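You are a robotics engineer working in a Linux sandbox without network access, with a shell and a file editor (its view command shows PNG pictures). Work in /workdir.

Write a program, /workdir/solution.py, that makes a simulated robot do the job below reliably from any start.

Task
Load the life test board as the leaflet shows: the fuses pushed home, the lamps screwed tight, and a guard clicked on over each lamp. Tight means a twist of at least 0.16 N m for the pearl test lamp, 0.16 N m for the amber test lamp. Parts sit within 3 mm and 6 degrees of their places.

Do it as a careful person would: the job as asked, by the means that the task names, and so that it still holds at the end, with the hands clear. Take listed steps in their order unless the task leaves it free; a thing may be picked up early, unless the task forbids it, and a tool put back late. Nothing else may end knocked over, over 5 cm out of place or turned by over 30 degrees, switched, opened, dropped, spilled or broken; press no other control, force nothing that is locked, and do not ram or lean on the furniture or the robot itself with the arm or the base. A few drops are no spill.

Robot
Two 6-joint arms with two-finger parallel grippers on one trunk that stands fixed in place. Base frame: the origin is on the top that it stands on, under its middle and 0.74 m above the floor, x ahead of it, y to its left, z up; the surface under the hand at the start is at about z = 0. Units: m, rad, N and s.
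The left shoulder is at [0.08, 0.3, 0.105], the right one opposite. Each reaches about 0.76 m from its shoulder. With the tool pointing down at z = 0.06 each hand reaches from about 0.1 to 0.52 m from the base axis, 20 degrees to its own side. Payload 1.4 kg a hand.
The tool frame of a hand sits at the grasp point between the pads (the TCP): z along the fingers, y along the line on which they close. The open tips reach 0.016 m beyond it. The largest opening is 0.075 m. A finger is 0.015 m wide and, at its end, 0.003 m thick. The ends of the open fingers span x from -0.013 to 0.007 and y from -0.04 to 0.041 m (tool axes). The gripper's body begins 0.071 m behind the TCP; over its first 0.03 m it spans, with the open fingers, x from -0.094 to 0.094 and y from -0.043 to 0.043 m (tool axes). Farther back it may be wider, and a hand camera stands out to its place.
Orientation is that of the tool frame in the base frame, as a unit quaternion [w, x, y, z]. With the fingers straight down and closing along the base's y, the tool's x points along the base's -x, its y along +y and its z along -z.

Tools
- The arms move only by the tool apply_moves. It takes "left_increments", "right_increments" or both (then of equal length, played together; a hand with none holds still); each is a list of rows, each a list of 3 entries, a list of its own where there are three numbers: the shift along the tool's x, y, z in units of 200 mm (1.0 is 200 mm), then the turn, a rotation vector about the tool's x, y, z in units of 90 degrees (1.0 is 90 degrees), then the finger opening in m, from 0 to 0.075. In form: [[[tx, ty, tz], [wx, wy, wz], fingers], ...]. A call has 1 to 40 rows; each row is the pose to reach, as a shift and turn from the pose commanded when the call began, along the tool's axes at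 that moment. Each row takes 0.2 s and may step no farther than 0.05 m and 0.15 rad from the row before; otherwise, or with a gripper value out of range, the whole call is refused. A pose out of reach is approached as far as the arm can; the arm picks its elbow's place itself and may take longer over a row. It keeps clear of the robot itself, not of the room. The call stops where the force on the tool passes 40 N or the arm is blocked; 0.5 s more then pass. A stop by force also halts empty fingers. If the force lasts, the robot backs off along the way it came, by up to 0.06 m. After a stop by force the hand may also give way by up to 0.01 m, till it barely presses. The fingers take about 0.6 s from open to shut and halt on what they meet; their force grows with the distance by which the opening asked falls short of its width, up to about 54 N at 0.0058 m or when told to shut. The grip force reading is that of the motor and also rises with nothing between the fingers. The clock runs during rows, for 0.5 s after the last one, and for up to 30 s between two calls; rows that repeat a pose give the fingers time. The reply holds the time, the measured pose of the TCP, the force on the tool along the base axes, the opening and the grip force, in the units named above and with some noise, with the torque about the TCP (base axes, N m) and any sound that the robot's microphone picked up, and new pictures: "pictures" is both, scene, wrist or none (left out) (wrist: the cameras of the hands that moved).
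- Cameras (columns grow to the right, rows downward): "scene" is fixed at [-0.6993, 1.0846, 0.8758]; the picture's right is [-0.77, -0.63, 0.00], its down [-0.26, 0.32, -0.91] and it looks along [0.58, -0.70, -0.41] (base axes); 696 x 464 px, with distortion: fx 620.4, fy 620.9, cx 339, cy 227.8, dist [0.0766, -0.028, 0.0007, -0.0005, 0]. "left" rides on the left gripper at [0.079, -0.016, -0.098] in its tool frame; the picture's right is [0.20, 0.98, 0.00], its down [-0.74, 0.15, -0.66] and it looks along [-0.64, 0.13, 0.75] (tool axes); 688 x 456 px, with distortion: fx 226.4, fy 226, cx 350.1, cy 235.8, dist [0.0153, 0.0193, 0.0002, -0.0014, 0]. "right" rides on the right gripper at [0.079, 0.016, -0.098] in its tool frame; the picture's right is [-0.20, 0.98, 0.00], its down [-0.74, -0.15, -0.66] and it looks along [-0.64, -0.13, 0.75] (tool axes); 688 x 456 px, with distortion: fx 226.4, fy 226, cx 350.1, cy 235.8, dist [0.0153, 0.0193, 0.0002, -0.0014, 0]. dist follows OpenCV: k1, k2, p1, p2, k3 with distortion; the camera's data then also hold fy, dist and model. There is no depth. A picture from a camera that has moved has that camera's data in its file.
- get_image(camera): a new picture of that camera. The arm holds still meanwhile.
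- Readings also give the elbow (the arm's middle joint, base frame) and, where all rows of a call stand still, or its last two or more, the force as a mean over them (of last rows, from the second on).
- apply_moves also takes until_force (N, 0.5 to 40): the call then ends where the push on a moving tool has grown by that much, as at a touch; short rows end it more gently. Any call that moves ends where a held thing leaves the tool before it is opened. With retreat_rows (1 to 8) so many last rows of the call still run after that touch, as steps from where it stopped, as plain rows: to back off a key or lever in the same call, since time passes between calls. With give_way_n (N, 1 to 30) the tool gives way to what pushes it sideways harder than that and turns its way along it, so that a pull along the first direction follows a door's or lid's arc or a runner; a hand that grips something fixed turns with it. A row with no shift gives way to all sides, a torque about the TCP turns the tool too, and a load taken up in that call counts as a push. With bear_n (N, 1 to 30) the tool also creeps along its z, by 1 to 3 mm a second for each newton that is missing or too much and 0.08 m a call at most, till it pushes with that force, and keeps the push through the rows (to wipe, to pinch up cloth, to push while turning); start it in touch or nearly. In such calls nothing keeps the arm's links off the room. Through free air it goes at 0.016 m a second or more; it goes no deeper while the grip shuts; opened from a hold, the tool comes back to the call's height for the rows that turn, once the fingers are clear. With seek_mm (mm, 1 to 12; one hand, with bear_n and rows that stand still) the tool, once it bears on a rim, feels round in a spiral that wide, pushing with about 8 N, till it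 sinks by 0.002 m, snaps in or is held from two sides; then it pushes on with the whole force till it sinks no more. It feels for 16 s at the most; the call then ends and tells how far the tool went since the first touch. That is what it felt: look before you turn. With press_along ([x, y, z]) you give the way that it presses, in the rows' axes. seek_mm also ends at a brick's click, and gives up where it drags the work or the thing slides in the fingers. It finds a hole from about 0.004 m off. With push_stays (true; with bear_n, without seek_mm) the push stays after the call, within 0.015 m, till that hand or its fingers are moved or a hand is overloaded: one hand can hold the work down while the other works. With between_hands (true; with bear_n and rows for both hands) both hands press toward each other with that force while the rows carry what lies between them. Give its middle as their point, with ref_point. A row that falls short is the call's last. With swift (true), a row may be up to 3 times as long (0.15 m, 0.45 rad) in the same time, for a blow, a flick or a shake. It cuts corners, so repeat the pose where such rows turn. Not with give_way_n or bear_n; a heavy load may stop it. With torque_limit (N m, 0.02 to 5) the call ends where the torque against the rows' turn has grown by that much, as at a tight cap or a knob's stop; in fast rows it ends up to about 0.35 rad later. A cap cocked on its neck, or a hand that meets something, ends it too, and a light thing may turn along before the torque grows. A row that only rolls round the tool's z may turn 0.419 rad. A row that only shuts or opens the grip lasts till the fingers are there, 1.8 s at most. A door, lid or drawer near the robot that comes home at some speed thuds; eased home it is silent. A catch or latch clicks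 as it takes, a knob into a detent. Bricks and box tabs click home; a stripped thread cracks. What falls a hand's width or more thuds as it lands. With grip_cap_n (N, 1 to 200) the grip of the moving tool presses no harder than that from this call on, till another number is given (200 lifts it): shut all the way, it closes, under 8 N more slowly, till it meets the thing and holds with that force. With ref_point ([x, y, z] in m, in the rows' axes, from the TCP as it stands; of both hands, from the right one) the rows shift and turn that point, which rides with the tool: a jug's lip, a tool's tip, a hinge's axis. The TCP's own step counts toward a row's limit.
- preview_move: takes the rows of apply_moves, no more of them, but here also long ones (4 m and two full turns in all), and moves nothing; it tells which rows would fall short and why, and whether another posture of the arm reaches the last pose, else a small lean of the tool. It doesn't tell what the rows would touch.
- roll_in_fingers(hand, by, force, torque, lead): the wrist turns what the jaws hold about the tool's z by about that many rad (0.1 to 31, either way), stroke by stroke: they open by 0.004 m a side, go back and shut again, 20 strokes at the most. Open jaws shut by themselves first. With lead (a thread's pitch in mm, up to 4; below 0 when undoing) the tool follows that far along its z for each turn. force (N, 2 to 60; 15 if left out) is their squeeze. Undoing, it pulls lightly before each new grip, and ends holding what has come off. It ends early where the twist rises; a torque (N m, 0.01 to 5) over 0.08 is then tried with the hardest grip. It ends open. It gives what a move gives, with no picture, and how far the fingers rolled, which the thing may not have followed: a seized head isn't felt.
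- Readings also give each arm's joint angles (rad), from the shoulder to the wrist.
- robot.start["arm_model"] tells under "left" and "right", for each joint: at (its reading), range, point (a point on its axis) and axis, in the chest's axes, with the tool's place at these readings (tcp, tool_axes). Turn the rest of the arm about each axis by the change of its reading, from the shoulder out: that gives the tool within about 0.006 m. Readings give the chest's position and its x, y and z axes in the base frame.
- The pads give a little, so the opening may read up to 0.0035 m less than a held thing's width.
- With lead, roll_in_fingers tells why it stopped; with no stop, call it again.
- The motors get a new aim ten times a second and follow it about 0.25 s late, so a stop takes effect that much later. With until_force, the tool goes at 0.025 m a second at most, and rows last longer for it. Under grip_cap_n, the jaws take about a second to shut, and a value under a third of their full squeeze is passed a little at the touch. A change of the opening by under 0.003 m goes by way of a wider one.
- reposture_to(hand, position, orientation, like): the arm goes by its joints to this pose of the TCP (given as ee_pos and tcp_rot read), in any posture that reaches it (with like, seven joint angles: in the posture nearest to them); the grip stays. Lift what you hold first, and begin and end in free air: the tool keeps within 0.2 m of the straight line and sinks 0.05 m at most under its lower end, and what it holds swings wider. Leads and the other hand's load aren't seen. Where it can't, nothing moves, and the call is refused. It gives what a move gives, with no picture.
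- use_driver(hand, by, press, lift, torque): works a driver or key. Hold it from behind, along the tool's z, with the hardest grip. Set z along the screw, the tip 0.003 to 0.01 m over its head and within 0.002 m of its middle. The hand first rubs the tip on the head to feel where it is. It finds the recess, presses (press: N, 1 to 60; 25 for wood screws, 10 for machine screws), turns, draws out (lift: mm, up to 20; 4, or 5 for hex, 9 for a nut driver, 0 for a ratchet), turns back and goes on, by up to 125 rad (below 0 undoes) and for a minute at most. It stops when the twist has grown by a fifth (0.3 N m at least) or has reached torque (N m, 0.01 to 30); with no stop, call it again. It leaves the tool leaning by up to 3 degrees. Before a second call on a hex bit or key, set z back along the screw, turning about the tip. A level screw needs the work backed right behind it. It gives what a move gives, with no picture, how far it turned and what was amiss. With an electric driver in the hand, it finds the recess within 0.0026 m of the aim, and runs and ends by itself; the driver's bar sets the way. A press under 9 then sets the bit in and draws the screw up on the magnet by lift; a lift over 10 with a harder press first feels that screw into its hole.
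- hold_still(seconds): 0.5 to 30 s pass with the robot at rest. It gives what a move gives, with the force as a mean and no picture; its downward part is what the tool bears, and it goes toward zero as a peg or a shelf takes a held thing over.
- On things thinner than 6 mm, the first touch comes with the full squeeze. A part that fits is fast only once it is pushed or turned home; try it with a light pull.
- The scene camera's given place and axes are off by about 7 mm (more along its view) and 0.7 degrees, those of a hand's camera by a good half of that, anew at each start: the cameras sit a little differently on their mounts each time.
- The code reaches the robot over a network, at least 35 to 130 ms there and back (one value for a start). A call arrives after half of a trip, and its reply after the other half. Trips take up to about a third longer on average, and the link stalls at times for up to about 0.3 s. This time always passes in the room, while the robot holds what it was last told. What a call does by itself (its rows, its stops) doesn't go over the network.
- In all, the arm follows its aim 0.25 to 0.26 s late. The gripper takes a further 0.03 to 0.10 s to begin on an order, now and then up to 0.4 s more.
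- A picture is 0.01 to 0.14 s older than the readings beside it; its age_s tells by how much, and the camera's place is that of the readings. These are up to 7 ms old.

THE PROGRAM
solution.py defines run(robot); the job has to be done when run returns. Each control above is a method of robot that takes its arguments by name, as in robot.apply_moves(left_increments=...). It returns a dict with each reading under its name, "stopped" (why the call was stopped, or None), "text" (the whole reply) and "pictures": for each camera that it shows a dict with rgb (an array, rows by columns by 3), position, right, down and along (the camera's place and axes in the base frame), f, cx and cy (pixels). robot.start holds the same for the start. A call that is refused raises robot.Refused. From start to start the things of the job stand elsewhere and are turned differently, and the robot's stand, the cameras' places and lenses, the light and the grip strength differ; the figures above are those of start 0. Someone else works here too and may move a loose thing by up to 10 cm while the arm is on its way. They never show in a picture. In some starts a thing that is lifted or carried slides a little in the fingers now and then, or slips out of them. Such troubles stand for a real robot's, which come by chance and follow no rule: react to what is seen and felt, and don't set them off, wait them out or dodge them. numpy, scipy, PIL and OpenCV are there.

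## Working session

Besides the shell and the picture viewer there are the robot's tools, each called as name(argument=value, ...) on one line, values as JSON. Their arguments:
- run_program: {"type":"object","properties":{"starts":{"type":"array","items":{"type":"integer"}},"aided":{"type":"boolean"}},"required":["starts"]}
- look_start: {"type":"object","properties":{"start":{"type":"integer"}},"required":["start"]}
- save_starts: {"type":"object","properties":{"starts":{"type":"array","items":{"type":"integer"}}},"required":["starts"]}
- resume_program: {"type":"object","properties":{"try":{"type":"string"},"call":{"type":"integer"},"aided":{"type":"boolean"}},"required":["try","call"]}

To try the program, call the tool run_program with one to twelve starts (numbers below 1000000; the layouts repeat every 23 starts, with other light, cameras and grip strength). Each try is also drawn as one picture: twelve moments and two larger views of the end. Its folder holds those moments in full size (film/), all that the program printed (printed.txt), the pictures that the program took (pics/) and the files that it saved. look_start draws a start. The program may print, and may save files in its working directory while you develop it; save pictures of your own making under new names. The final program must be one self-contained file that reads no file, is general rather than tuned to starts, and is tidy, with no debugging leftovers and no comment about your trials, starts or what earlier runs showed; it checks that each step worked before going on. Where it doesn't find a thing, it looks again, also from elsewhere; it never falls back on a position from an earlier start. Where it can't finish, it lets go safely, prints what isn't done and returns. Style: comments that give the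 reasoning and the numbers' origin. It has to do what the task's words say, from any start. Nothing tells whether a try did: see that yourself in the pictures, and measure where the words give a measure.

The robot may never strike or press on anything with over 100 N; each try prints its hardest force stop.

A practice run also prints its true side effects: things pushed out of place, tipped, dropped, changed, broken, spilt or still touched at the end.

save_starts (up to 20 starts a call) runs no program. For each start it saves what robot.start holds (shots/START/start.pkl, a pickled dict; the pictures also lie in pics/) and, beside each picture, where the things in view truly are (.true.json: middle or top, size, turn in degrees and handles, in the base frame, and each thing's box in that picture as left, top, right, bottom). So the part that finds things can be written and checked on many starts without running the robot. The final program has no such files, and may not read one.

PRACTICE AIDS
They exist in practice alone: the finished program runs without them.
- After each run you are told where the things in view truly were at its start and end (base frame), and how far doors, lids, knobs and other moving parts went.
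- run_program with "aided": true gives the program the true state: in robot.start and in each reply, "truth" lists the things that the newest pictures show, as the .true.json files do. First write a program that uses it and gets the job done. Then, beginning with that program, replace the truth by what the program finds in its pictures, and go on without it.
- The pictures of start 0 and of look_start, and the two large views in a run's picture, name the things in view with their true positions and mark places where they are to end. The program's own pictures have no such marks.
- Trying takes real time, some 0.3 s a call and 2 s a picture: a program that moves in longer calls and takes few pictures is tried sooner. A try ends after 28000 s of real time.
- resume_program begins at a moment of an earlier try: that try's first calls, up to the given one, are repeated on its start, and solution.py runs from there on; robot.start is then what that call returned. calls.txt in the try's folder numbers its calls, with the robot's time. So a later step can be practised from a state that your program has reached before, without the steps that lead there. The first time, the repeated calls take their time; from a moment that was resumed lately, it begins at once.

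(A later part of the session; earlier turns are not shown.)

```bash
cd /workdir && cat src/g_bench.py
```

```text
# ---------------------------------------------------------------- what is known of the bench

# Looks round the bench: azimuth from the arm's foot, distance, and roll (degrees, towards the arm's
# own side). The first five cover all that is within reach, around the gripper's blind sector.
FIRST_LOOKS = ((50, 0.17, -100), (30, 0.2, 25), (20, 0.17, 0), (-50, 0.17, 25), (-60, 0.26, 25))
MORE_LOOKS = ((60, 0.17, 50), (50, 0.17, -50), (0, 0.26, 0), (-60, 0.26, -75), (-60, 0.17, 100))
PARKING = (75, 0.27, 0)     # so far out that the upper arm leans away from the other hand
LEAST_AGREEMENT = 0.48      # for a stray part; chance outlines among other things agree by up to 0.4


class Bench:
    """Finds board and parts, and keeps both arms calibrated against the board."""

    def __init__(self, robot):
        readings = dict(robot.start)
        self.arms = [Arm(robot, hand, readings) for hand in HANDS]
        self.board = None
        self.parts = []
        self.homes = {}       # the middle of each kind's parts as they were laid out
        self.leaflet = []     # its solid
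        self.vacated = []     # (kind, pose) of the places in strip and block from which parts were taken
        self.bare_mat = []    # places with room for a guard
        self.first_pictures = []

    def seat(self, kind, station):
        return self.board @ shift(kind.SEAT[0], STATION_Y[station], kind.SEAT[1])

    def part_at(self, kind, station):
        return next((part for part in self.parts if isinstance(part, kind) and part.station == station), None)

    def is_done(self, kind, station):
        part = self.part_at(kind, station)
        return part is not None and part.done

    def stations_with(self, kind):
        return {part.station for part in self.parts if isinstance(part, kind)} - {None}

    def loose(self, kind):
        """The parts that stand neither on the board nor are in a hand."""
        held = [arm.held for arm in self.arms]
        return [part for part in self.parts if isinstance(part, kind) and part.station is None
                and part not in held and not part.fallen]

    def missing(self):
        """Kind and colour of the parts whose whereabouts are not known."""
        known = [part.colour for part in self.parts]
        return [(kind, colour) for kind in KINDS for colour in sorted(set(kind.COLOURS))
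                if known.count(colour) < kind.COLOURS.count(colour)]

    def other(self, arm):
        return self.arms[arm is self.arms[0]]

    def space(self, arm, without=None):
        """The room of one arm while the other is parked."""
        # The arms' own feet, and the camera pole with its foot between them.
        solids = [solid(shift(*each.foot), 0, 0.105, radius=0.045) for each in self.arms]
        pole = (self.arms[0].foot + self.arms[1].foot) / 2 - [arm.chain.foot[0], 0, 0]
        solids += [solid(shift(*pole), 0, 0.03, radius=0.055), solid(shift(*pole), 0, 0.6, radius=0.035)]
        other = self.other(arm)
        corners = apply(other.calibration.base(), other.chain.corners(self.lookout(other, *PARKING)))
        solids += [rod(a, b, 0.07) for a, b in zip(corners, corners[1:])]
        if self.board is not None:
            solids.append(solid(self.board, 0, BOARD_TOP, *BOARD_HALF))
            for y in STATION_Y:
                solids.append(solid(self.board @ shift(BASE_X, y, 0), 0, BASE_TOP, BASE_HALF, BASE_HALF))
                solids.append(solid(self.board @ shift(HOLDER_X, y, 0), 0, HOLDER_TOP, 0.018, 0.018))
        for part in self.parts:
            if part is not without and part is not arm.held:
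                solids += part.solids()
        for kind, T in self.vacated + [(kind, part.pose) for kind in KINDS for part in self.loose(kind)]:
            if kind.RACK and not self.is_on_board(T[:3, 3]):
                solids.append(solid(T, 0, *kind.RACK))
        # A fallen part comes to rest against things, and the fingers have to make do with the room left.
        return Space(arm, solids + self.leaflet, -0.001 if without and without.fallen else 0.002)

    # -- calibration

    def learn_mount(self, arm, picture):
        """The fingers are in every picture; they tell where the camera sits on the hand."""
        calibration = arm.calibration

        def fit_with(place, spread):
            starts = np.zeros((1, 6)) if calibration.finger_views else 0.004 * np.vstack([np.eye(3, 6), -np.eye(3, 6)])
            fit = max((Fit(picture, lambda eye: finger_edges(arm.hand, picture.opening), place, spread,
                           (4, 3, 2) if calibration.finger_views else (12, 8, 5, 3, 2), start, 0 * picture.hidden)
                       for start in starts), key=lambda f: f.score)
            note("   fingers", arm.hand, fit.count, round(fit.share, 2), fit.x[:3] * 1e3)  #D
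            return fit if fit.share > 0.6 else None

        if calibration.learn(lambda x: inv(calibration.mount(x)), fit_with):
            calibration.finger_views += 1

    def learn_pose(self, arm, picture, found=None):
        """Calibrate the arm against the board; found is a fit of it from a search of the picture."""
        calibration = arm.calibration
        arm.orient(picture)
        covered, hidden = [self.stations_with(kind) for kind in KINDS], picture.hidden.copy()
        for part in self.parts:
            if part is arm.held:
                part.cover(picture, hidden, arm.tool @ arm.hold)
            elif part.station is not None:
                part.cover(picture, hidden, part.pose)

        def fit_with(place, spread):
            sure = calibration.board_views >= 6
            start = difference(found.pose, place(np.zeros(6))) if found else None
            fit = Fit(picture, lambda eye: board_edges(eye, *covered), place, spread,
                      (5, 4, 3, 2) if sure or found else (10, 8, 5, 3, 2), start, hidden)
            self.last = fit.count, round(fit.share, 2)  #D
            return fit if fit.count >= 30 and fit.share > (0.5 if sure else 0.6) else None

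        before = calibration.tool(picture.q, picture.heading)  #D
        if calibration.learn(lambda x: inv(calibration.tool(picture.q, picture.heading, x) @ calibration.mount(x))
                             @ self.board, fit_with):
            calibration.board_views += 1
        arm.orient(picture)
        d = difference(calibration.tool(picture.q, picture.heading), before)  #D
        note("   board", arm.hand, self.last, d[:3] * 1e3, d[3:] / DEG)  #D

    def look(self, arm):
        picture = arm.picture()
        self.learn_pose(arm, picture)
        keep("look", dict(hand=arm.hand, pose=picture.pose, tool=arm.tool, opening=arm.opening, board=self.board, held=arm.held and (arm.held.name, arm.held.colour, arm.hold), parts=[(p.name, p.colour, p.pose, p.station) for p in self.parts]))  #D
        return picture

    def calibrate(self, arm, pictures):
        """Begin with the picture that shows most of the board; that one also fixes the frame."""
        for picture in pictures[:max(0, 4 - arm.calibration.finger_views)]:
            self.learn_mount(arm, picture)
        first = None
        if not arm.calibration.board_views:
            fits = []
            for picture in pictures:
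                arm.orient(picture)
                fit = find_board(picture)
                if fit and fit.share > 0.7 and fit.count > 100:
                    fits.append((fit, picture))
            if not fits:
                return
            fit, first = max(fits, key=lambda pair: pair[0].score)
            if self.board is None:
                # Level the board about the camera, whose place is better known than its lean.
                seen = first.pose @ fit.pose
                level = turn("z", yaw_of(seen))
                x, y, _ = first.pose[:3, 3] - apply(level, inv(fit.pose)[:3, 3])
                self.board = shift(x, y, 0) @ level
            self.learn_pose(arm, first, fit)
        for picture in sorted(pictures, key=lambda p: norm(p.pose[:3, 3] - self.board[:3, 3])):
            if picture is not first:
                self.learn_pose(arm, picture)

    # -- the loose parts

    def is_on_board(self, point):
        return (np.abs(apply(inv(self.board), point)[:2]) < BOARD_HALF).all()

    def take_stock(self, pictures, kind):
        """Bring the loose parts of a kind up to date: someone may have moved them."""
        fallen = [part.grip_point for part in self.parts if part.fallen and isinstance(part, kind)]
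        seen = [part for picture in pictures for part in find_parts(picture, kind) if not self.is_on_board(part.grip_point)
                and all(norm((part.grip_point - point)[:2]) > 0.035 for point in fallen)]
        if seen and kind not in self.homes:
            places, evidence = np.array([part.grip_point for part in seen]), np.array([part.evidence for part in seen])
            together = max((evidence * (norm(places - place) < kind.RANGE) for place in places), key=sum)
            self.homes[kind] = together @ places / together.sum()
        known, confirmed = self.loose(kind), []
        for sight in sorted(seen, key=lambda part: -part.quality):
            if norm(sight.grip_point - self.homes[kind]) > kind.RANGE:
                continue
            part = next((part for part in known + confirmed if part.colour == sight.colour
                         and norm(part.grip_point - sight.grip_point) < 0.025), sight)
            if part not in confirmed:
                confirmed.append(part)
                if sight.quality > 0.3 * part.quality:
                    part.pose, part.quality = sight.pose, sight.quality
            if part is not sight:
                part.evidence += sight.evidence
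        unseen = [part for part in known if part not in confirmed
                  and not any(part.is_gone(picture) for picture in pictures)]
        self.parts = [part for part in self.parts if part not in known]
        # There are no more parts than the board takes; the best attested ones count.
        for part in sorted(confirmed + unseen, key=lambda part: -min(part.evidence, 1 if part in confirmed else 0.4)):
            if sum(other.colour == part.colour for other in self.parts) < kind.COLOURS.count(part.colour):
                self.parts.append(part)
        for part in self.parts:  #D
            if isinstance(part, kind) and part in confirmed and part not in known: note("   NEW", part, part.pose[:2, 3] * 1e3, round(part.evidence, 2))  #D
        for part in known:  #D
            if part not in self.parts: note("   GONE", part, part.pose[:2, 3] * 1e3, round(part.evidence, 2), part in unseen)  #D

    def locate(self, part, picture, height_spread=0.0015):
        """Measure a part from close by; tells whether it is there.

        One on the board stands where its seat has it, even if its outline fades into what lies behind.
        """
        lean = 0.04 if part.fallen else 0.01
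        fit = part.fit(picture, part.pose, [0.005, 0.005, height_spread, lean, lean, 0.1], (10, 6, 4, 3, 2),
                       picture.hidden_between, part.fallen)
        note("   locate", part, fit.count, round(fit.share, 2), fit.x[:3] * 1e3, fit.x[3:] / DEG, truth(self, part, picture.pose @ fit.pose))  #D
        shown = fit.count >= part.FEWEST_POINTS and fit.share > part.LEAST_SHARE
        if shown:
            part.pose = picture.pose @ fit.pose if part.fallen else part.upright(picture.pose @ fit.pose)
        return shown or (part.station is not None and not part.is_gone(picture))

    def measure_hold(self, arm, picture):
        """Measure how the part lies in the hand; tells whether it is there.

        Between the pads it can only slide along them or swing about the line on which they close.
        """
        part, camera = arm.held, inv(arm.calibration.mount())
        centre = apply(arm.taken, part.GRIP_Z * UP)

        def fit_with(spread, reaches, start=None):
            return Fit(picture, lambda eye: part.edges(eye, True), lambda x: camera @ about(centre, twist(x)) @ arm.taken,
                       spread, reaches, start, picture.hidden_between)

        fit = fit_with([0.001, 0.0005, 0.001, part.WOBBLE, 0.03, part.WOBBLE], (5, 3, 2))
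        if fit.share < 0.8:
            spread = [0.006, 0.0007, 0.006, 2 * part.WOBBLE, 0.25, 2 * part.WOBBLE]
            slid = max((fit_with(spread, (10, 7, 4, 3, 2), [x, 0, z, 0, swing, 0])
                        for x, z in ((0, 0), (0, 0.007), (0.006, 0.003), (-0.006, 0.003))
                        for swing in (0, 0.2, -0.2)), key=lambda f: f.score)
            note("   slid?", fit.count, round(fit.share, 2), round(fit.score, 1), "|", slid.count, round(slid.share, 2), round(slid.score, 1))  #D
            if slid.score > fit.score + 0.15 * slid.count and slid.share > 0.55:
                fit, arm.taken = slid, inv(camera) @ slid.pose
        note("   hold", part, fit.count, round(fit.share, 2), fit.x[:3] * 1e3, fit.x[3:] / DEG, truth(self, part, picture.pose @ fit.pose))  #D
        shown = fit.count >= 10 and fit.share > part.LEAST_SHARE
        if shown:
            arm.hold = inv(camera) @ fit.pose
        return shown

    def map_mat(self, pictures, cell=0.005):
        """The mat is bare where some picture shows it; a part needs that for 0.05 m all round."""
        bare = white = 0
        for picture in pictures:
            places, rgb, seen = top_view(picture, 0, cell)
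            bare = bare | (seen & is_colour(rgb, "green") & (norm(places - picture.pose[:3, 3]) < 0.55))
            white = white + (seen & is_colour(rgb, "pearl")) - 2 * (seen & is_colour(rgb, "green"))
        bare = cv2.morphologyEx(bare.astype(np.uint8), cv2.MORPH_CLOSE, np.ones((3, 3), np.uint8))   # guards' rings
        room = cv2.distanceTransform(bare, cv2.DIST_L2, 5) * cell
        self.bare_mat = places[::6, ::6][room[::6, ::6] > 0.05]
        behind = apply(inv(self.board), places)[..., 0] > BOARD_HALF[0]
        self.leaflet = find_leaflet(places, (white > 1) & (bare == 0) & behind, cell)

    # -- getting about and looking round

    def travel(self, arm, goal, opening=None):
        """Go to a posture by a clear way, with the other arm parked."""
        self.park(self.other(arm))
        balls = gripper_balls(max(arm.opening, opening or 0))
        if arm.held:
            balls = np.vstack([balls, [np.r_[apply(arm.hold, z * UP), radius] for z, radius in arm.held.BALLS]])
        route = self.space(arm).route(arm.q, goal, balls)
        if route is None:
            raise Mishap(f"the {arm.hand} hand has no clear way")
        arm.follow(route, pace=0.03 if arm.held else 0.04, pause=1, fingers=opening)

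    def lookout(self, arm, azimuth, distance, roll):
        """A posture 0.2 m up: clear above all parts, whatever the arm's error."""
        above = shift(*arm.chain.foot) @ turn("z", arm.side * azimuth * DEG) @ shift(distance, 0, 0.2)
        q = arm.chain.solve(above @ turn("y", -12 * DEG) @ DOWN)
        return q + [0, 0, 0, 0, 0, -arm.side * roll * DEG]

    def rise(self, arm):
        """Straight up from wherever the hand is, to the height of the lookouts."""
        tool = arm.tool
        if tool[2, 3] < 0.18:
            heights = np.linspace(0, 0.2 - tool[2, 3], 4)[1:]
            arm.follow(arm.joints_leaning(shift(0, 0, heights) @ tool, most=45 * DEG))

    def park(self, arm):
        parking = self.lookout(arm, *PARKING)
        if np.abs(arm.q - parking).max() > 0.1:
            self.rise(arm)
            arm.follow([parking])

    def look_round(self, arm, looks):
        self.park(self.other(arm))
        self.rise(arm)
        pictures = []
        for look in looks:
            arm.follow([self.lookout(arm, *look)], fingers=WIDE_OPEN)
            pictures.append(arm.picture())
        self.calibrate(arm, pictures)
        for picture in pictures:
            arm.orient(picture)
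            keep("look", dict(hand=arm.hand, pose=picture.pose, tool=picture.pose @ inv(arm.calibration.mount()), opening=picture.opening, board=self.board, held=None, tag="far", parts=[(p.name, p.colour, p.pose, p.station) for p in self.parts]), picture.n)  #D
        return pictures

    def examine(self, part, pictures):
        """Look at a stray part from three sides to see how it lies, and whether it is one at all."""
        point, kind = part.grip_point, type(part)
        arm = min(self.arms, key=lambda arm: abs(norm(point - arm.foot) - 0.25))
        x, y, _ = point - arm.foot
        above = (shift(*arm.foot) @ turn("z", np.arctan2(y, x))
                 @ shift(np.clip(np.hypot(x, y), 0.17, 0.4), 0, point[2] + np.array([0.1, 0.14, 0.18])))
        for roll in (-80, 0, 80):
            postures = arm.joints_leaning(above @ turn("z", roll * DEG) @ DOWN, most=45 * DEG)
            for q in postures[self.space(arm).cost(postures[:, None], gripper_balls(WIDE_OPEN)) < 1][:1]:
                self.travel(arm, q, WIDE_OPEN)
                pictures = pictures + [self.look(arm)]
        agreement, T = part.search(pictures, point)
        note("   EXAMINED", part, round(agreement, 2), T is not None and (T[:3, 3] * 1e3, truth(self, part, T)))  #D
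        if agreement < LEAST_AGREEMENT:
            self.parts.remove(part)
            return
        part.pose = T if tilt_of(T) > 5 * DEG else part.upright(T)
        part.waiting, part.evidence = True, 1.0
        part.rise = max(FALLEN_RISE, kind.SEAT_RISE * (self.is_on_board(T[:3, 3]) and tilt_of(T) < 45 * DEG))
        for station in set(STATIONS) - self.stations_with(kind):
            if not part.fallen and norm((T - self.seat(kind, station))[:3, 3] * [1, 1, 0.4]) < 0.005:
                part.station = station

    def find_strays(self, pictures):
        for kind, colour in self.missing():
            def is_new(point):
                return all(norm(point - part.grip_point) > 2 * kind.BLOB for part in self.parts if part.colour == colour)

            fits = [kind(colour, None).search(pictures, point)
                    for point in filter(is_new, new_patches(pictures, self.first_pictures, kind, colour))]
            note("   strays", colour, [round(fit[0], 2) for fit in fits])  #D
            for agreement, T in sorted(fits, key=lambda fit: -fit[0])[:3]:
                part = kind(colour, T)
                if agreement > 0.7 * LEAST_AGREEMENT and (kind, colour) in self.missing() and is_new(part.grip_point):
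                    self.parts.append(part)
                    self.examine(part, pictures)

    def survey(self):
        """Look round with both hands, and from other places too if something is missing."""
        pictures = []
        for looks in (FIRST_LOOKS, MORE_LOOKS):
            for arm in self.arms:
                pictures += self.look_round(arm, looks)
            if all(arm.calibration.board_views for arm in self.arms) or (looks is MORE_LOOKS and self.board is not None):
                known = list(self.parts)
                self.map_mat(pictures)
                for kind in KINDS:
                    self.take_stock(pictures, kind)
                if self.first_pictures:
                    for part in [part for part in self.parts if part not in known]:
                        self.examine(part, pictures)
                    self.find_strays(pictures)
                if not self.missing():
                    break
        self.first_pictures = self.first_pictures or pictures
```

```bash
cd /workdir && cat src/i_run.py
```

```text
# ---------------------------------------------------------------- the job

STEPS = 30           # that one part may take, mishaps included; two or three do as a rule
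HEADROOM = 0.012     # a part arrives this much higher than it needs, in case it slid in the fingers
TOUCH = 4            # N, to be sure that a part rests on its seat before it is let go
CATCH = 0.0095       # a fuse stands 7 mm high on its catch, and 12 mm if it has missed the holes
TIGHT = 0.16         # N m, as the task asks
FIRM = TIGHT + 0.25  # the reading that proves it: the wrist's own friction adds up to 0.15 N m
# Tries at finding a hole, in mm along and across the camera's line of sight; along it is less sure.
SEARCH = ((0, 0), (0, 0), (2, 0), (-2, 0), (0, 1.5), (0, -1.5), (4, 0), (-4, 0))


class Job:
    def __init__(self, robot):
        self.bench = Bench(robot)
        self.spot = None          # where the part in the hand is to go
        self.misses = 0           # how often it has failed to get there
        self.attempt = None       # the arm and posture last aimed at, to be shunned after a mishap
        self.troubled = False     # a step broke off, so that a hand may be anywhere
        self.searching = False    # a part has gone astray
        self.dead_ends = 0        # how often there was no way to serve the station

    # -- single steps

    def lose(self, part, how):
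        if part in self.bench.parts:
            self.bench.parts.remove(part)
        self.searching = bool(self.bench.missing())
        raise Mishap(f"the {part} {how}")

    def approach(self, arm, part, grasp):
        """Bring the open fingers round a part, looking from just above it and again from there."""
        bench, planned = self.bench, part.grip_point
        self.attempt = arm, arm.joints(part.pose @ grasp)
        bench.travel(arm, bench.space(arm).way_out(part.pose @ grasp)[-1], part.opening(grasp))
        picture = bench.look(arm)
        for kind in KINDS:
            if bench.loose(kind) and not part.fallen:
                bench.take_stock([picture], kind)
        if part not in bench.parts or not bench.locate(part, picture):
            self.lose(part, "is not where it was")
        if norm(part.grip_point - planned) > 0.015:
            raise Mishap(f"the {part} has moved")
        # Halfway down, the tips are about to pass the part, with as little as 5 mm to spare.
        way = bench.space(arm).way_out(part.pose @ grasp)[::-1]
        arm.follow(way[:3], pace=0.015)
        arm.settle(arm.calibration.tool(way[2], arm.heading), tolerance=0.002, height=0.2)
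        arm.follow(way[3:], pace=0.01)
        before = part.grip_point
        if not bench.locate(part, bench.look(arm)) or norm(part.grip_point - before) > 0.008:
            raise Mishap(f"the {part} does not show between the fingers")
        arm.settle(part.pose @ grasp, tolerance=0.001, height=0.8)

    def shut_on(self, arm, part, grasp):
        arm.grip(0, grip_cap_n=part.SQUEEZE)
        note("   gripped", arm.opening, arm.force, arm.torque * 100)  #D
        if arm.opening < part.width(grasp) / 3:
            self.lose(part, "is not between the fingers")
        # At this squeeze the pads give by 1 to 2 mm.
        if not -0.0028 < arm.opening - part.width(grasp) < 0.002:
            raise Mishap(f"the fingers did not close on the {part}")

    def pick(self, arm, part, grasp):
        bench = self.bench
        self.approach(arm, part, grasp)
        self.shut_on(arm, part, grasp)
        if part.RACK and part in bench.loose(type(part)) and not part.waiting:
            bench.vacated.append((type(part), part.pose))
        x, _, z = apply(inv(arm.tool), part.grip_point) - apply(inv(grasp), part.GRIP_Z * UP)
        arm.held, part.station = part, None
        arm.hold = arm.taken = shift(x, 0, z) @ inv(grasp)
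        self.lift(arm, part.rise)
        note("   lifted", x * 1e3, z * 1e3, arm.opening, arm.force)  #D

    def lift(self, arm, rise):
        heights = np.linspace(0, rise, int(rise / 0.007) + 2)[1:]
        arm.follow(arm.joints_leaning(shift(0, 0, heights) @ arm.tool, arm.hold[:3, 3]), pace=0.01)

    def feel_hold(self, arm):
        """The fingers shut when a part slips out of them."""
        part = arm.held
        if arm.opening < part.width(inv(arm.hold)) / 3:
            note("DROP", part, arm.tool[:3, 3] * 1e3)  #D
            arm.held = None
            self.lose(part, "slipped out of the fingers")

    def check_hold(self, arm):
        """Make sure that the part is still in the hand, and measure how it lies there."""
        self.feel_hold(arm)
        if not self.bench.measure_hold(arm, self.bench.look(arm)):
            raise Mishap(f"the {arm.held} does not show in the hand")

    def turns_at(self, arm, spot):
        """The poses that the held part may take at a spot, and what each costs."""
        part, grasp = arm.held, inv(arm.hold)
        targets = spot.pose @ turn("z", part.YAWS if part.ROUND else np.zeros(1))
        return targets, self.bench.space(arm).access(targets @ grasp, part.opening(grasp), spot.rise)

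    def best_turn(self, arm, spot):
        while True:
            targets, costs = self.turns_at(arm, spot)
            if np.isinf(costs.min()):
                raise Mishap(f"the {arm.held} lies too awkwardly in the hand")
            if self.bench.space(arm).admits(targets[costs.argmin()] @ inv(arm.hold), spot.rise):
                return targets[costs.argmin()]

    def insert(self, arm, spot, target):
        """Line the held part up over its target, lower it and push it home; tells whether it went in."""
        part, above = arm.held, shift(0, 0, spot.rise) @ target

        def height():
            return (arm.tool @ arm.hold)[2, 3] - target[2, 3]

        arm.move(above @ inv(arm.hold), pace=0.006)
        self.check_hold(arm)
        arm.settle(above @ inv(arm.hold), arm.hold[:3, 3])
        clicks = arm.clicks
        arm.move(target @ inv(arm.hold), pace=0.004 if spot.rise < 0.05 else 0.008, free=False)
        miss = difference(arm.tool @ arm.hold, target)  #D
        note("   lowered", miss[:3] * 1e3, miss[3:] / DEG, arm.force)  #D
        snaps = spot.final and part.SNAPS
        if height() > CATCH or not snaps:
            arm.press(TOUCH, arm.hold[:3, 3])
            note("   touched", height() * 1e3, arm.force)  #D
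        if height() > CATCH:
            return False
        if not snaps:
            # A lamp that only waits in a holder may sink past the thread.
            return (-0.003 if spot.final else -0.012) < height() < 0.005
        for force in (part.PUSH, 1.5 * part.PUSH):
            arm.press(force, arm.hold[:3, 3])
            note("   pressed", height() * 1e3, arm.force, arm.clicks - clicks)  #D
            if arm.clicks > clicks:
                return True
        # With no click, a light pull tells: 10 mm of the soft arm's give are some 7 N.
        arm.move(shift(0, 0, 0.01) @ arm.tool, free=False)
        note("   pulled", height() * 1e3, arm.force)  #D
        return height() < 0.003

    def place(self, arm, spot):
        """Bring the held part to a spot, and let go once it is in."""
        part, target = arm.held, self.best_turn(arm, spot)
        self.attempt = arm, arm.joints(target @ inv(arm.hold))
        high = shift(0, 0, spot.rise + HEADROOM) @ target @ inv(arm.hold)
        self.bench.travel(arm, arm.joints_leaning(high, arm.hold[:3, 3]))
        self.check_hold(arm)
        sight = unit(((arm.tool @ arm.hold)[:3, 3] - (arm.tool @ MOUNT[arm.hand])[:3, 3]) * [1, 1, 0])
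        offsets = np.array(SEARCH) / 1000 @ [sight, np.cross(UP, sight)]
        if not any(self.insert(arm, spot, shift(*offset) @ target) for offset in offsets):
            raise Mishap(f"the {part} did not go in")
        arm.grip(part.opening(inv(arm.hold)))
        arm.held = None
        part.pose, part.rise, part.station = spot.pose, spot.rise, spot.station
        part.waiting = not spot.final
        self.withdraw(arm)
        if not self.bench.locate(part, self.bench.look(arm), 0.004):
            self.lose(part, "does not show where it was set")
        part.rise += max(0, spot.pose[2, 3] - part.pose[2, 3])
        # Its seat centres a part; one picture measures it only to some 4 mm.
        part.done = spot.final and part.SNAPS and norm(part.pose[:3, 3] - spot.pose[:3, 3]) < 0.008

    def withdraw(self, arm):
        arm.follow(self.bench.space(arm).way_out(arm.tool)[1:], pace=0.015)

    def stroke(self, arm, lamp, yaws):
        """Turn the gripped lamp, following its thread down; tells whether it has become tight."""
        start = lamp.pose
        to_go = (start[2, 3] - self.bench.seat(Lamp, lamp.station)[2, 3] + lamp.THREAD) / lamp.LEAD
        # A stop takes effect 0.25 s late, so the wrist slows down where the seat may come.
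        slow = np.clip(to_go - 2.5, 0, yaws[0] - yaws[-1])
        angles = np.r_[np.arange(0, slow, 0.13), np.arange(slow, yaws[0] - yaws[-1] + 0.01, 0.08)][1:]
        path = shift(0, 0, -lamp.LEAD * angles) @ start @ lamp.grasp(yaws[0] - angles, 0)
        reply = arm.follow(arm.joints(path), free=False, torque_limit=TIGHT)
        turned = (yaws[0] - yaw_of(inv(start) @ arm.tool) + 0.5) % (2 * np.pi) - 0.5
        lamp.pose = shift(0, 0, -lamp.LEAD * turned) @ start
        note("   stroke", round(turned, 2), round(to_go, 1), arm.torque, arm.force)  #D
        if reply["stopped"]:
            # The wrist springs back after a stop, so the last twist is given step by step.
            for _ in range(8):
                arm.send([arm.aim + [0, 0, 0, 0, 0, 0.025]] * 2)
                note("   twist", round(yaw_of(arm.tool) / DEG, 1), round(arm.twist, 2))  #D
                if arm.twist > FIRM:
                    return to_go - turned < 8     # else it has jammed high up on its thread
        return False

    def tighten(self, lamp):
        """Screw a lamp in, stroke by stroke, till the wrist feels the twist."""
        arm, yaws = plan_strokes(self.bench, lamp)
        grasps = lamp.grasp(yaws, 0)
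        self.approach(arm, lamp, grasps[0])
        for _ in range(int(lamp.THREAD / lamp.LEAD / (yaws[0] - yaws[-1])) + 4):
            self.shut_on(arm, lamp, grasps[0])
            lamp.done = self.stroke(arm, lamp, yaws)
            arm.grip(lamp.opening(None))
            if lamp.done:
                break
            back = arm.joints(lamp.pose @ grasps[::-1])
            arm.follow(back[back[:, 5] < max(arm.q[5], back[-1, 5] + 0.01)])
            arm.settle(lamp.pose @ grasps[0], tolerance=0.0014)
        else:
            raise Mishap(f"the {lamp} does not get tight")
        self.withdraw(arm)
        self.bench.locate(lamp, self.bench.look(arm), 0.004)

    def fetch(self, kind, station):
        """Take up the part that is to move next; a fallen one comes first, for it may be in the way."""
        bench, there = self.bench, self.bench.part_at(kind, station)
        fallen = [part for part in bench.parts if part.fallen and isinstance(part, kind)]
        parts = [part for part in bench.parts if part.colour == kind.COLOURS[station] and not part.done and not part.fallen]
        leg = cheapest(plan_rescue(bench, part, station) for part in fallen)
        if np.isinf(leg.cost) and parts:
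            leg = plan_transfer(bench, kind, station, [there] if there else parts)
        if np.isinf(leg.cost):
            self.searching, self.dead_ends = True, self.dead_ends + 1
            raise Mishap(f"no {kind(kind.COLOURS[station], None)} is known that a hand can bring")
        note("PLAN", station + 1, leg.arm.hand, leg.part, leg.part.pose[:2, 3] * 1e3, "yaw %d tilt %d" % (round(yaw_of(leg.grasp) / DEG), round(np.arctan2(-leg.grasp[2, 0], -leg.grasp[2, 2]) / DEG)), "to", leg.spot.station, leg.spot.pose[:2, 3] * 1e3, "lying" * int(tilt_of(leg.spot.pose) > 0.1), "cost %.1f" % leg.cost)  #D
        bench.park(bench.other(leg.arm))
        if bench.space(leg.arm).admits(leg.part.pose @ leg.grasp, leg.part.rise):
            self.spot, self.misses = leg.spot, 0
            self.pick(leg.arm, leg.part, leg.grasp)

    # -- after a mishap

    def divert(self, arm, station):
        """Choose the easiest spot for setting the held part down, so that it can be gripped anew."""
        for spots in (resting_spots(self.bench, type(arm.held), station), lying_spots(self.bench, arm.held)):
            costs = [self.turns_at(arm, spot)[1].min() for spot in spots]
            if min(costs, default=np.inf) < np.inf:
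                self.spot = spots[np.argmin(costs)]
                note("DIVERT", self.spot.station, self.spot.pose[:3, 3] * 1e3)  #D
                return

    def tidy_up(self, station):
        """Get the hands into free air, and see to it that the next try is not the same as the last."""
        if self.attempt:
            self.attempt[0].shunned.append((self.attempt[1], 1.5))
            self.attempt = None
        for arm in self.bench.arms:
            if arm.held:
                arm.send([arm.aim] * 3)     # time for the fingers to shut if they have become empty
                self.feel_hold(arm)
                for site in (arm.held, self.spot):
                    x, y, z = site.pose[:3, 3] - (arm.tool @ arm.hold)[:3, 3]
                    if np.hypot(x, y) < 0.03 and z + site.rise > 0.004:
                        self.lift(arm, z + site.rise)
                self.misses += 1
                if self.misses >= 6:
                    part = arm.held
                    self.let_go(arm)
                    self.lose(part, "had to be laid aside")
                elif self.misses >= 3:
                    self.divert(arm, station)
            elif arm.tool[2, 3] < 0.16:
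                if arm.fingers == 0:
                    arm.grip(min(arm.opening + 0.015, WIDE_OPEN))
                self.withdraw(arm)
        self.troubled = False

    # -- the whole of it

    def step(self, kind, station):
        """Do the next thing on the way to having a part of this kind fast at the station."""
        bench, there = self.bench, self.bench.part_at(kind, station)
        carrier = next((arm for arm in bench.arms if arm.held), None)
        try:
            if self.troubled:
                self.tidy_up(station)
            elif carrier:
                self.place(carrier, self.spot)
            elif self.searching:
                bench.survey()
                self.searching = False
            elif there and kind is Lamp:
                self.tighten(there)
            else:
                self.fetch(kind, station)
        except Mishap as mishap:
            note("MISHAP", mishap)  #D
            print(f"Station {station + 1}: {mishap}.")
            self.troubled = True

    def load(self, kind):
        """Serve all stations, twice over if need be; tells whether all are done.

        Those farthest from the parts come first, while other seats are still free to pass a part on.
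        """
        bench = self.bench
        home = bench.homes.get(kind, np.zeros(3))
        for station in 2 * sorted(STATIONS, key=lambda n: -norm(bench.seat(kind, n)[:3, 3] - home)):
            self.dead_ends = 0
            for _ in range(STEPS):
                there = bench.part_at(kind, station)
                if self.dead_ends > 1 or (there and (there.done or there.colour != kind.COLOURS[station])):
                    break
                self.step(kind, station)
        return all(bench.is_done(kind, station) for station in STATIONS)

    def finish(self):
        """Set down what is still in a hand, take both hands away and tell what is not done."""
        bench = self.bench
        for arm in bench.arms:
            try:
                if arm.held:
                    self.let_go(arm)
                elif self.troubled:
                    self.tidy_up(None)
                bench.park(arm)
            except Mishap as mishap:
                print(f"While finishing: {mishap}.")
        for kind, station in product(KINDS, STATIONS):
            if not bench.is_done(kind, station):
                print(f"Not done: the {kind.name} at station {station + 1}.")

    def let_go(self, arm):
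        """Lower the held part onto the bare mat, however it lies in the hand, and open the fingers."""
        bench, part = self.bench, arm.held
        for place in mat_places(bench, 0.06, lambda place: abs(norm(place - arm.foot) - 0.27), 1):
            x, y, _ = place - arm.foot
            tool = shift(*place) @ turn("z", np.arctan2(y, x)) @ DOWN
            depth = max([0.018] + [apply(arm.hold, z * UP)[2] + radius for z, radius in part.BALLS])
            bench.travel(arm, arm.joints_leaning(shift(0, 0, depth + 0.02) @ tool))
            arm.move(shift(0, 0, min(depth, arm.hold[2, 3] + 0.003) if arm.hold[2, 2] < -0.95 else depth) @ tool, free=False)
        arm.grip(part.opening(inv(arm.hold)))
        arm.held = None

    def begin(self):
        """Find the board, looking round up to three times; tells whether it was found."""
        for _ in range(3):
            try:
                for arm in self.bench.arms:
                    arm.relax()
                self.bench.survey()
            except Mishap as mishap:
                print(f"While looking round: {mishap}.")
            if self.bench.board is not None:
                return True
        print("The board is nowhere to be seen.")
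        return False


def run(robot):
    job = Job(robot)
    if job.begin() and all(job.load(kind) for kind in KINDS):      # in the leaflet's order, each kind in full
        print("The board is loaded.")
    job.finish()
```

```bash
cd /workdir && cat dev/x7.py dev/mk.sh; grep -E "EXAMINED|NEW|MISHAP|GONE|strays|PLAN" runs/023_start30/trace.txt | cut -c1-220 | sed -n '16,80p'
```

```text
def run(robot):
    job=Job(robot); b=job.bench; rng=np.random.default_rng(int(robot.start['pictures']['scene']['f']*100))
    for a in b.arms: a.relax()
    b.survey(); pending=[]; travel=b.travel
    def slippery(arm,goal,opening=None):
        if arm.held and pending:
            pending.clear(); f=arm.follow
            def cut(route,**kw):
                P=np.vstack([arm.q,route]); s=rng.uniform(.2,.97)*(len(P)-1); i=int(s)
                return f(list(P[1:i+1])+[P[i]+(s-i)*(P[i+1]-P[i])],**kw)
            arm.follow=cut
            try: travel(arm,goal,opening)
            finally: arm.follow=f
            arm.grip(arm.opening+.012); arm.follow([arm.joints_leaning(shift(0,0,.02)@arm.tool)]); arm.grip(0)
        travel(arm,goal,opening)
    b.travel=slippery; out=[]
    for kind,st in zip(KINDS,rng.permutation(5).tolist()):
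        pending.append(1); job.dead_ends=0
        for _ in range(16):
            held=any(a.held for a in b.arms); fallen=[p for p in b.parts if p.fallen and isinstance(p,kind)]
            if not (pending or held or job.troubled or job.searching):
                if not fallen or np.isinf(plan_rescue(b,fallen[0],st).cost): break
            job.step(kind,st)
        out.append('%s:%s%s'%(kind.name,'+fallen'*len(fallen),'+missing'*sum(k is kind for k,c in b.missing())))
        if any(a.held for a in b.arms): break
    note('NOTE',*out); print(*out)
_print=print
def print(*a,**k):
    if k or not a or not str(a[0]).startswith('Station'): _print(*a,**k)
#!/bin/bash
# dev build: all modules with the trace lines, an optional experiment, and the recorder
cd /workdir; cat src/[a-z]_*.py ${1:+dev/$1} dev/rec.py > solution.py; python3 -m py_compile solution.py; date
[26 45s] PLAN 4 left red fuse [150.4 120.4] yaw -90 tilt 0 to 3 [259.7  18.5]  cost 12.0
[46 93s] MISHAP the red fuse slipped out of the fingers
[71 133s]    NEW red fuse [202.   54.5] 1.0
[78 163s]    EXAMINED red fuse 0.39 (array([207.3,  64.7,  13.2]), 'TRUE [0.213, 0.067, 0.018] err [-6.8 -5.4 11.9] tilt 180/21.8 yaw 137/133.8')
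[78 163s]    strays red [np.float64(0.52)]
[84 182s]    EXAMINED red fuse 0.58 (array([225. ,  82.1,   6.5]), 'TRUE [0.213, 0.067, 0.018] err [ 3.8  3.9 -6.8] tilt 180/74.8 yaw 137/-34.2')
[84 182s] PLAN 2 right amber lamp [ 339.  -222.4] yaw 15 tilt 40 to 1 [320.6 178.2]  cost 7.7
[106 224s] MISHAP the amber lamp slipped out of the fingers
[132 271s]    strays amber [np.float64(0.73), np.float64(0.37), np.float64(0.42)]
[139 305s]    EXAMINED amber lamp 0.86 (array([348.7, 140.5,  32.1]), 'TRUE [0.309, 0.14, 0.042] err [ 0.5 -0.1  0. ] tilt 78/76.9 yaw 173/-176.7')
[139 305s] PLAN 2 left amber lamp [348.7 140.5] yaw -180 tilt -36 to 0 [321.1 258.2]  cost 8.0
[145 315s] MISHAP the amber lamp does not show between the fingers
[146 318s] PLAN 2 right amber lamp [348.2 140.2] yaw -180 tilt -36 to None [ 339.4 -220.1]  cost 9.9
[174 366s] PLAN 5 left guard [270.5 359.1] yaw 15 tilt 36 to 4 [319.3 -61.8]  cost 12.1
[195 403s] MISHAP the guard slipped out of the fingers
[216 439s]    NEW guard [268.5 357.1] 2.15
[223 467s]    EXAMINED guard 0.35 (array([277.8, 363.1,   9. ]), 'TRUE [0.271, 0.359, 0.057] err [1.9 1.  8.3] tilt 0/8.7 yaw -6/-149.4')
[223 467s]    strays black [0.0, 0.0, np.float64(0.09), 0.0, 0.0, np.float64(0.19), 0.0, np.float64(0.2), np.float64(0.15), np.float64(0.17), np.float64(0.29), np.float64(0.13), np.float64(0.13)]
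[244 533s]    NEW guard [268.5 357.1] 2.84
[251 569s]    EXAMINED guard 0.37 (array([278.5, 363.6,   7.5]), 'TRUE [0.271, 0.359, 0.057] err [2.7 1.4 6.8] tilt 0/8.7 yaw -6/-149.6')
[251 569s]    strays black [0.0, 0.0, 0.0, 0.0, 0.0, np.float64(0.15), 0.0, np.float64(0.1), np.float64(0.16), 0.0, np.float64(0.15), np.float64(0.12), 0.0, np.float64(0.1), np.float64(0.11), np.float64(0.12)]
```

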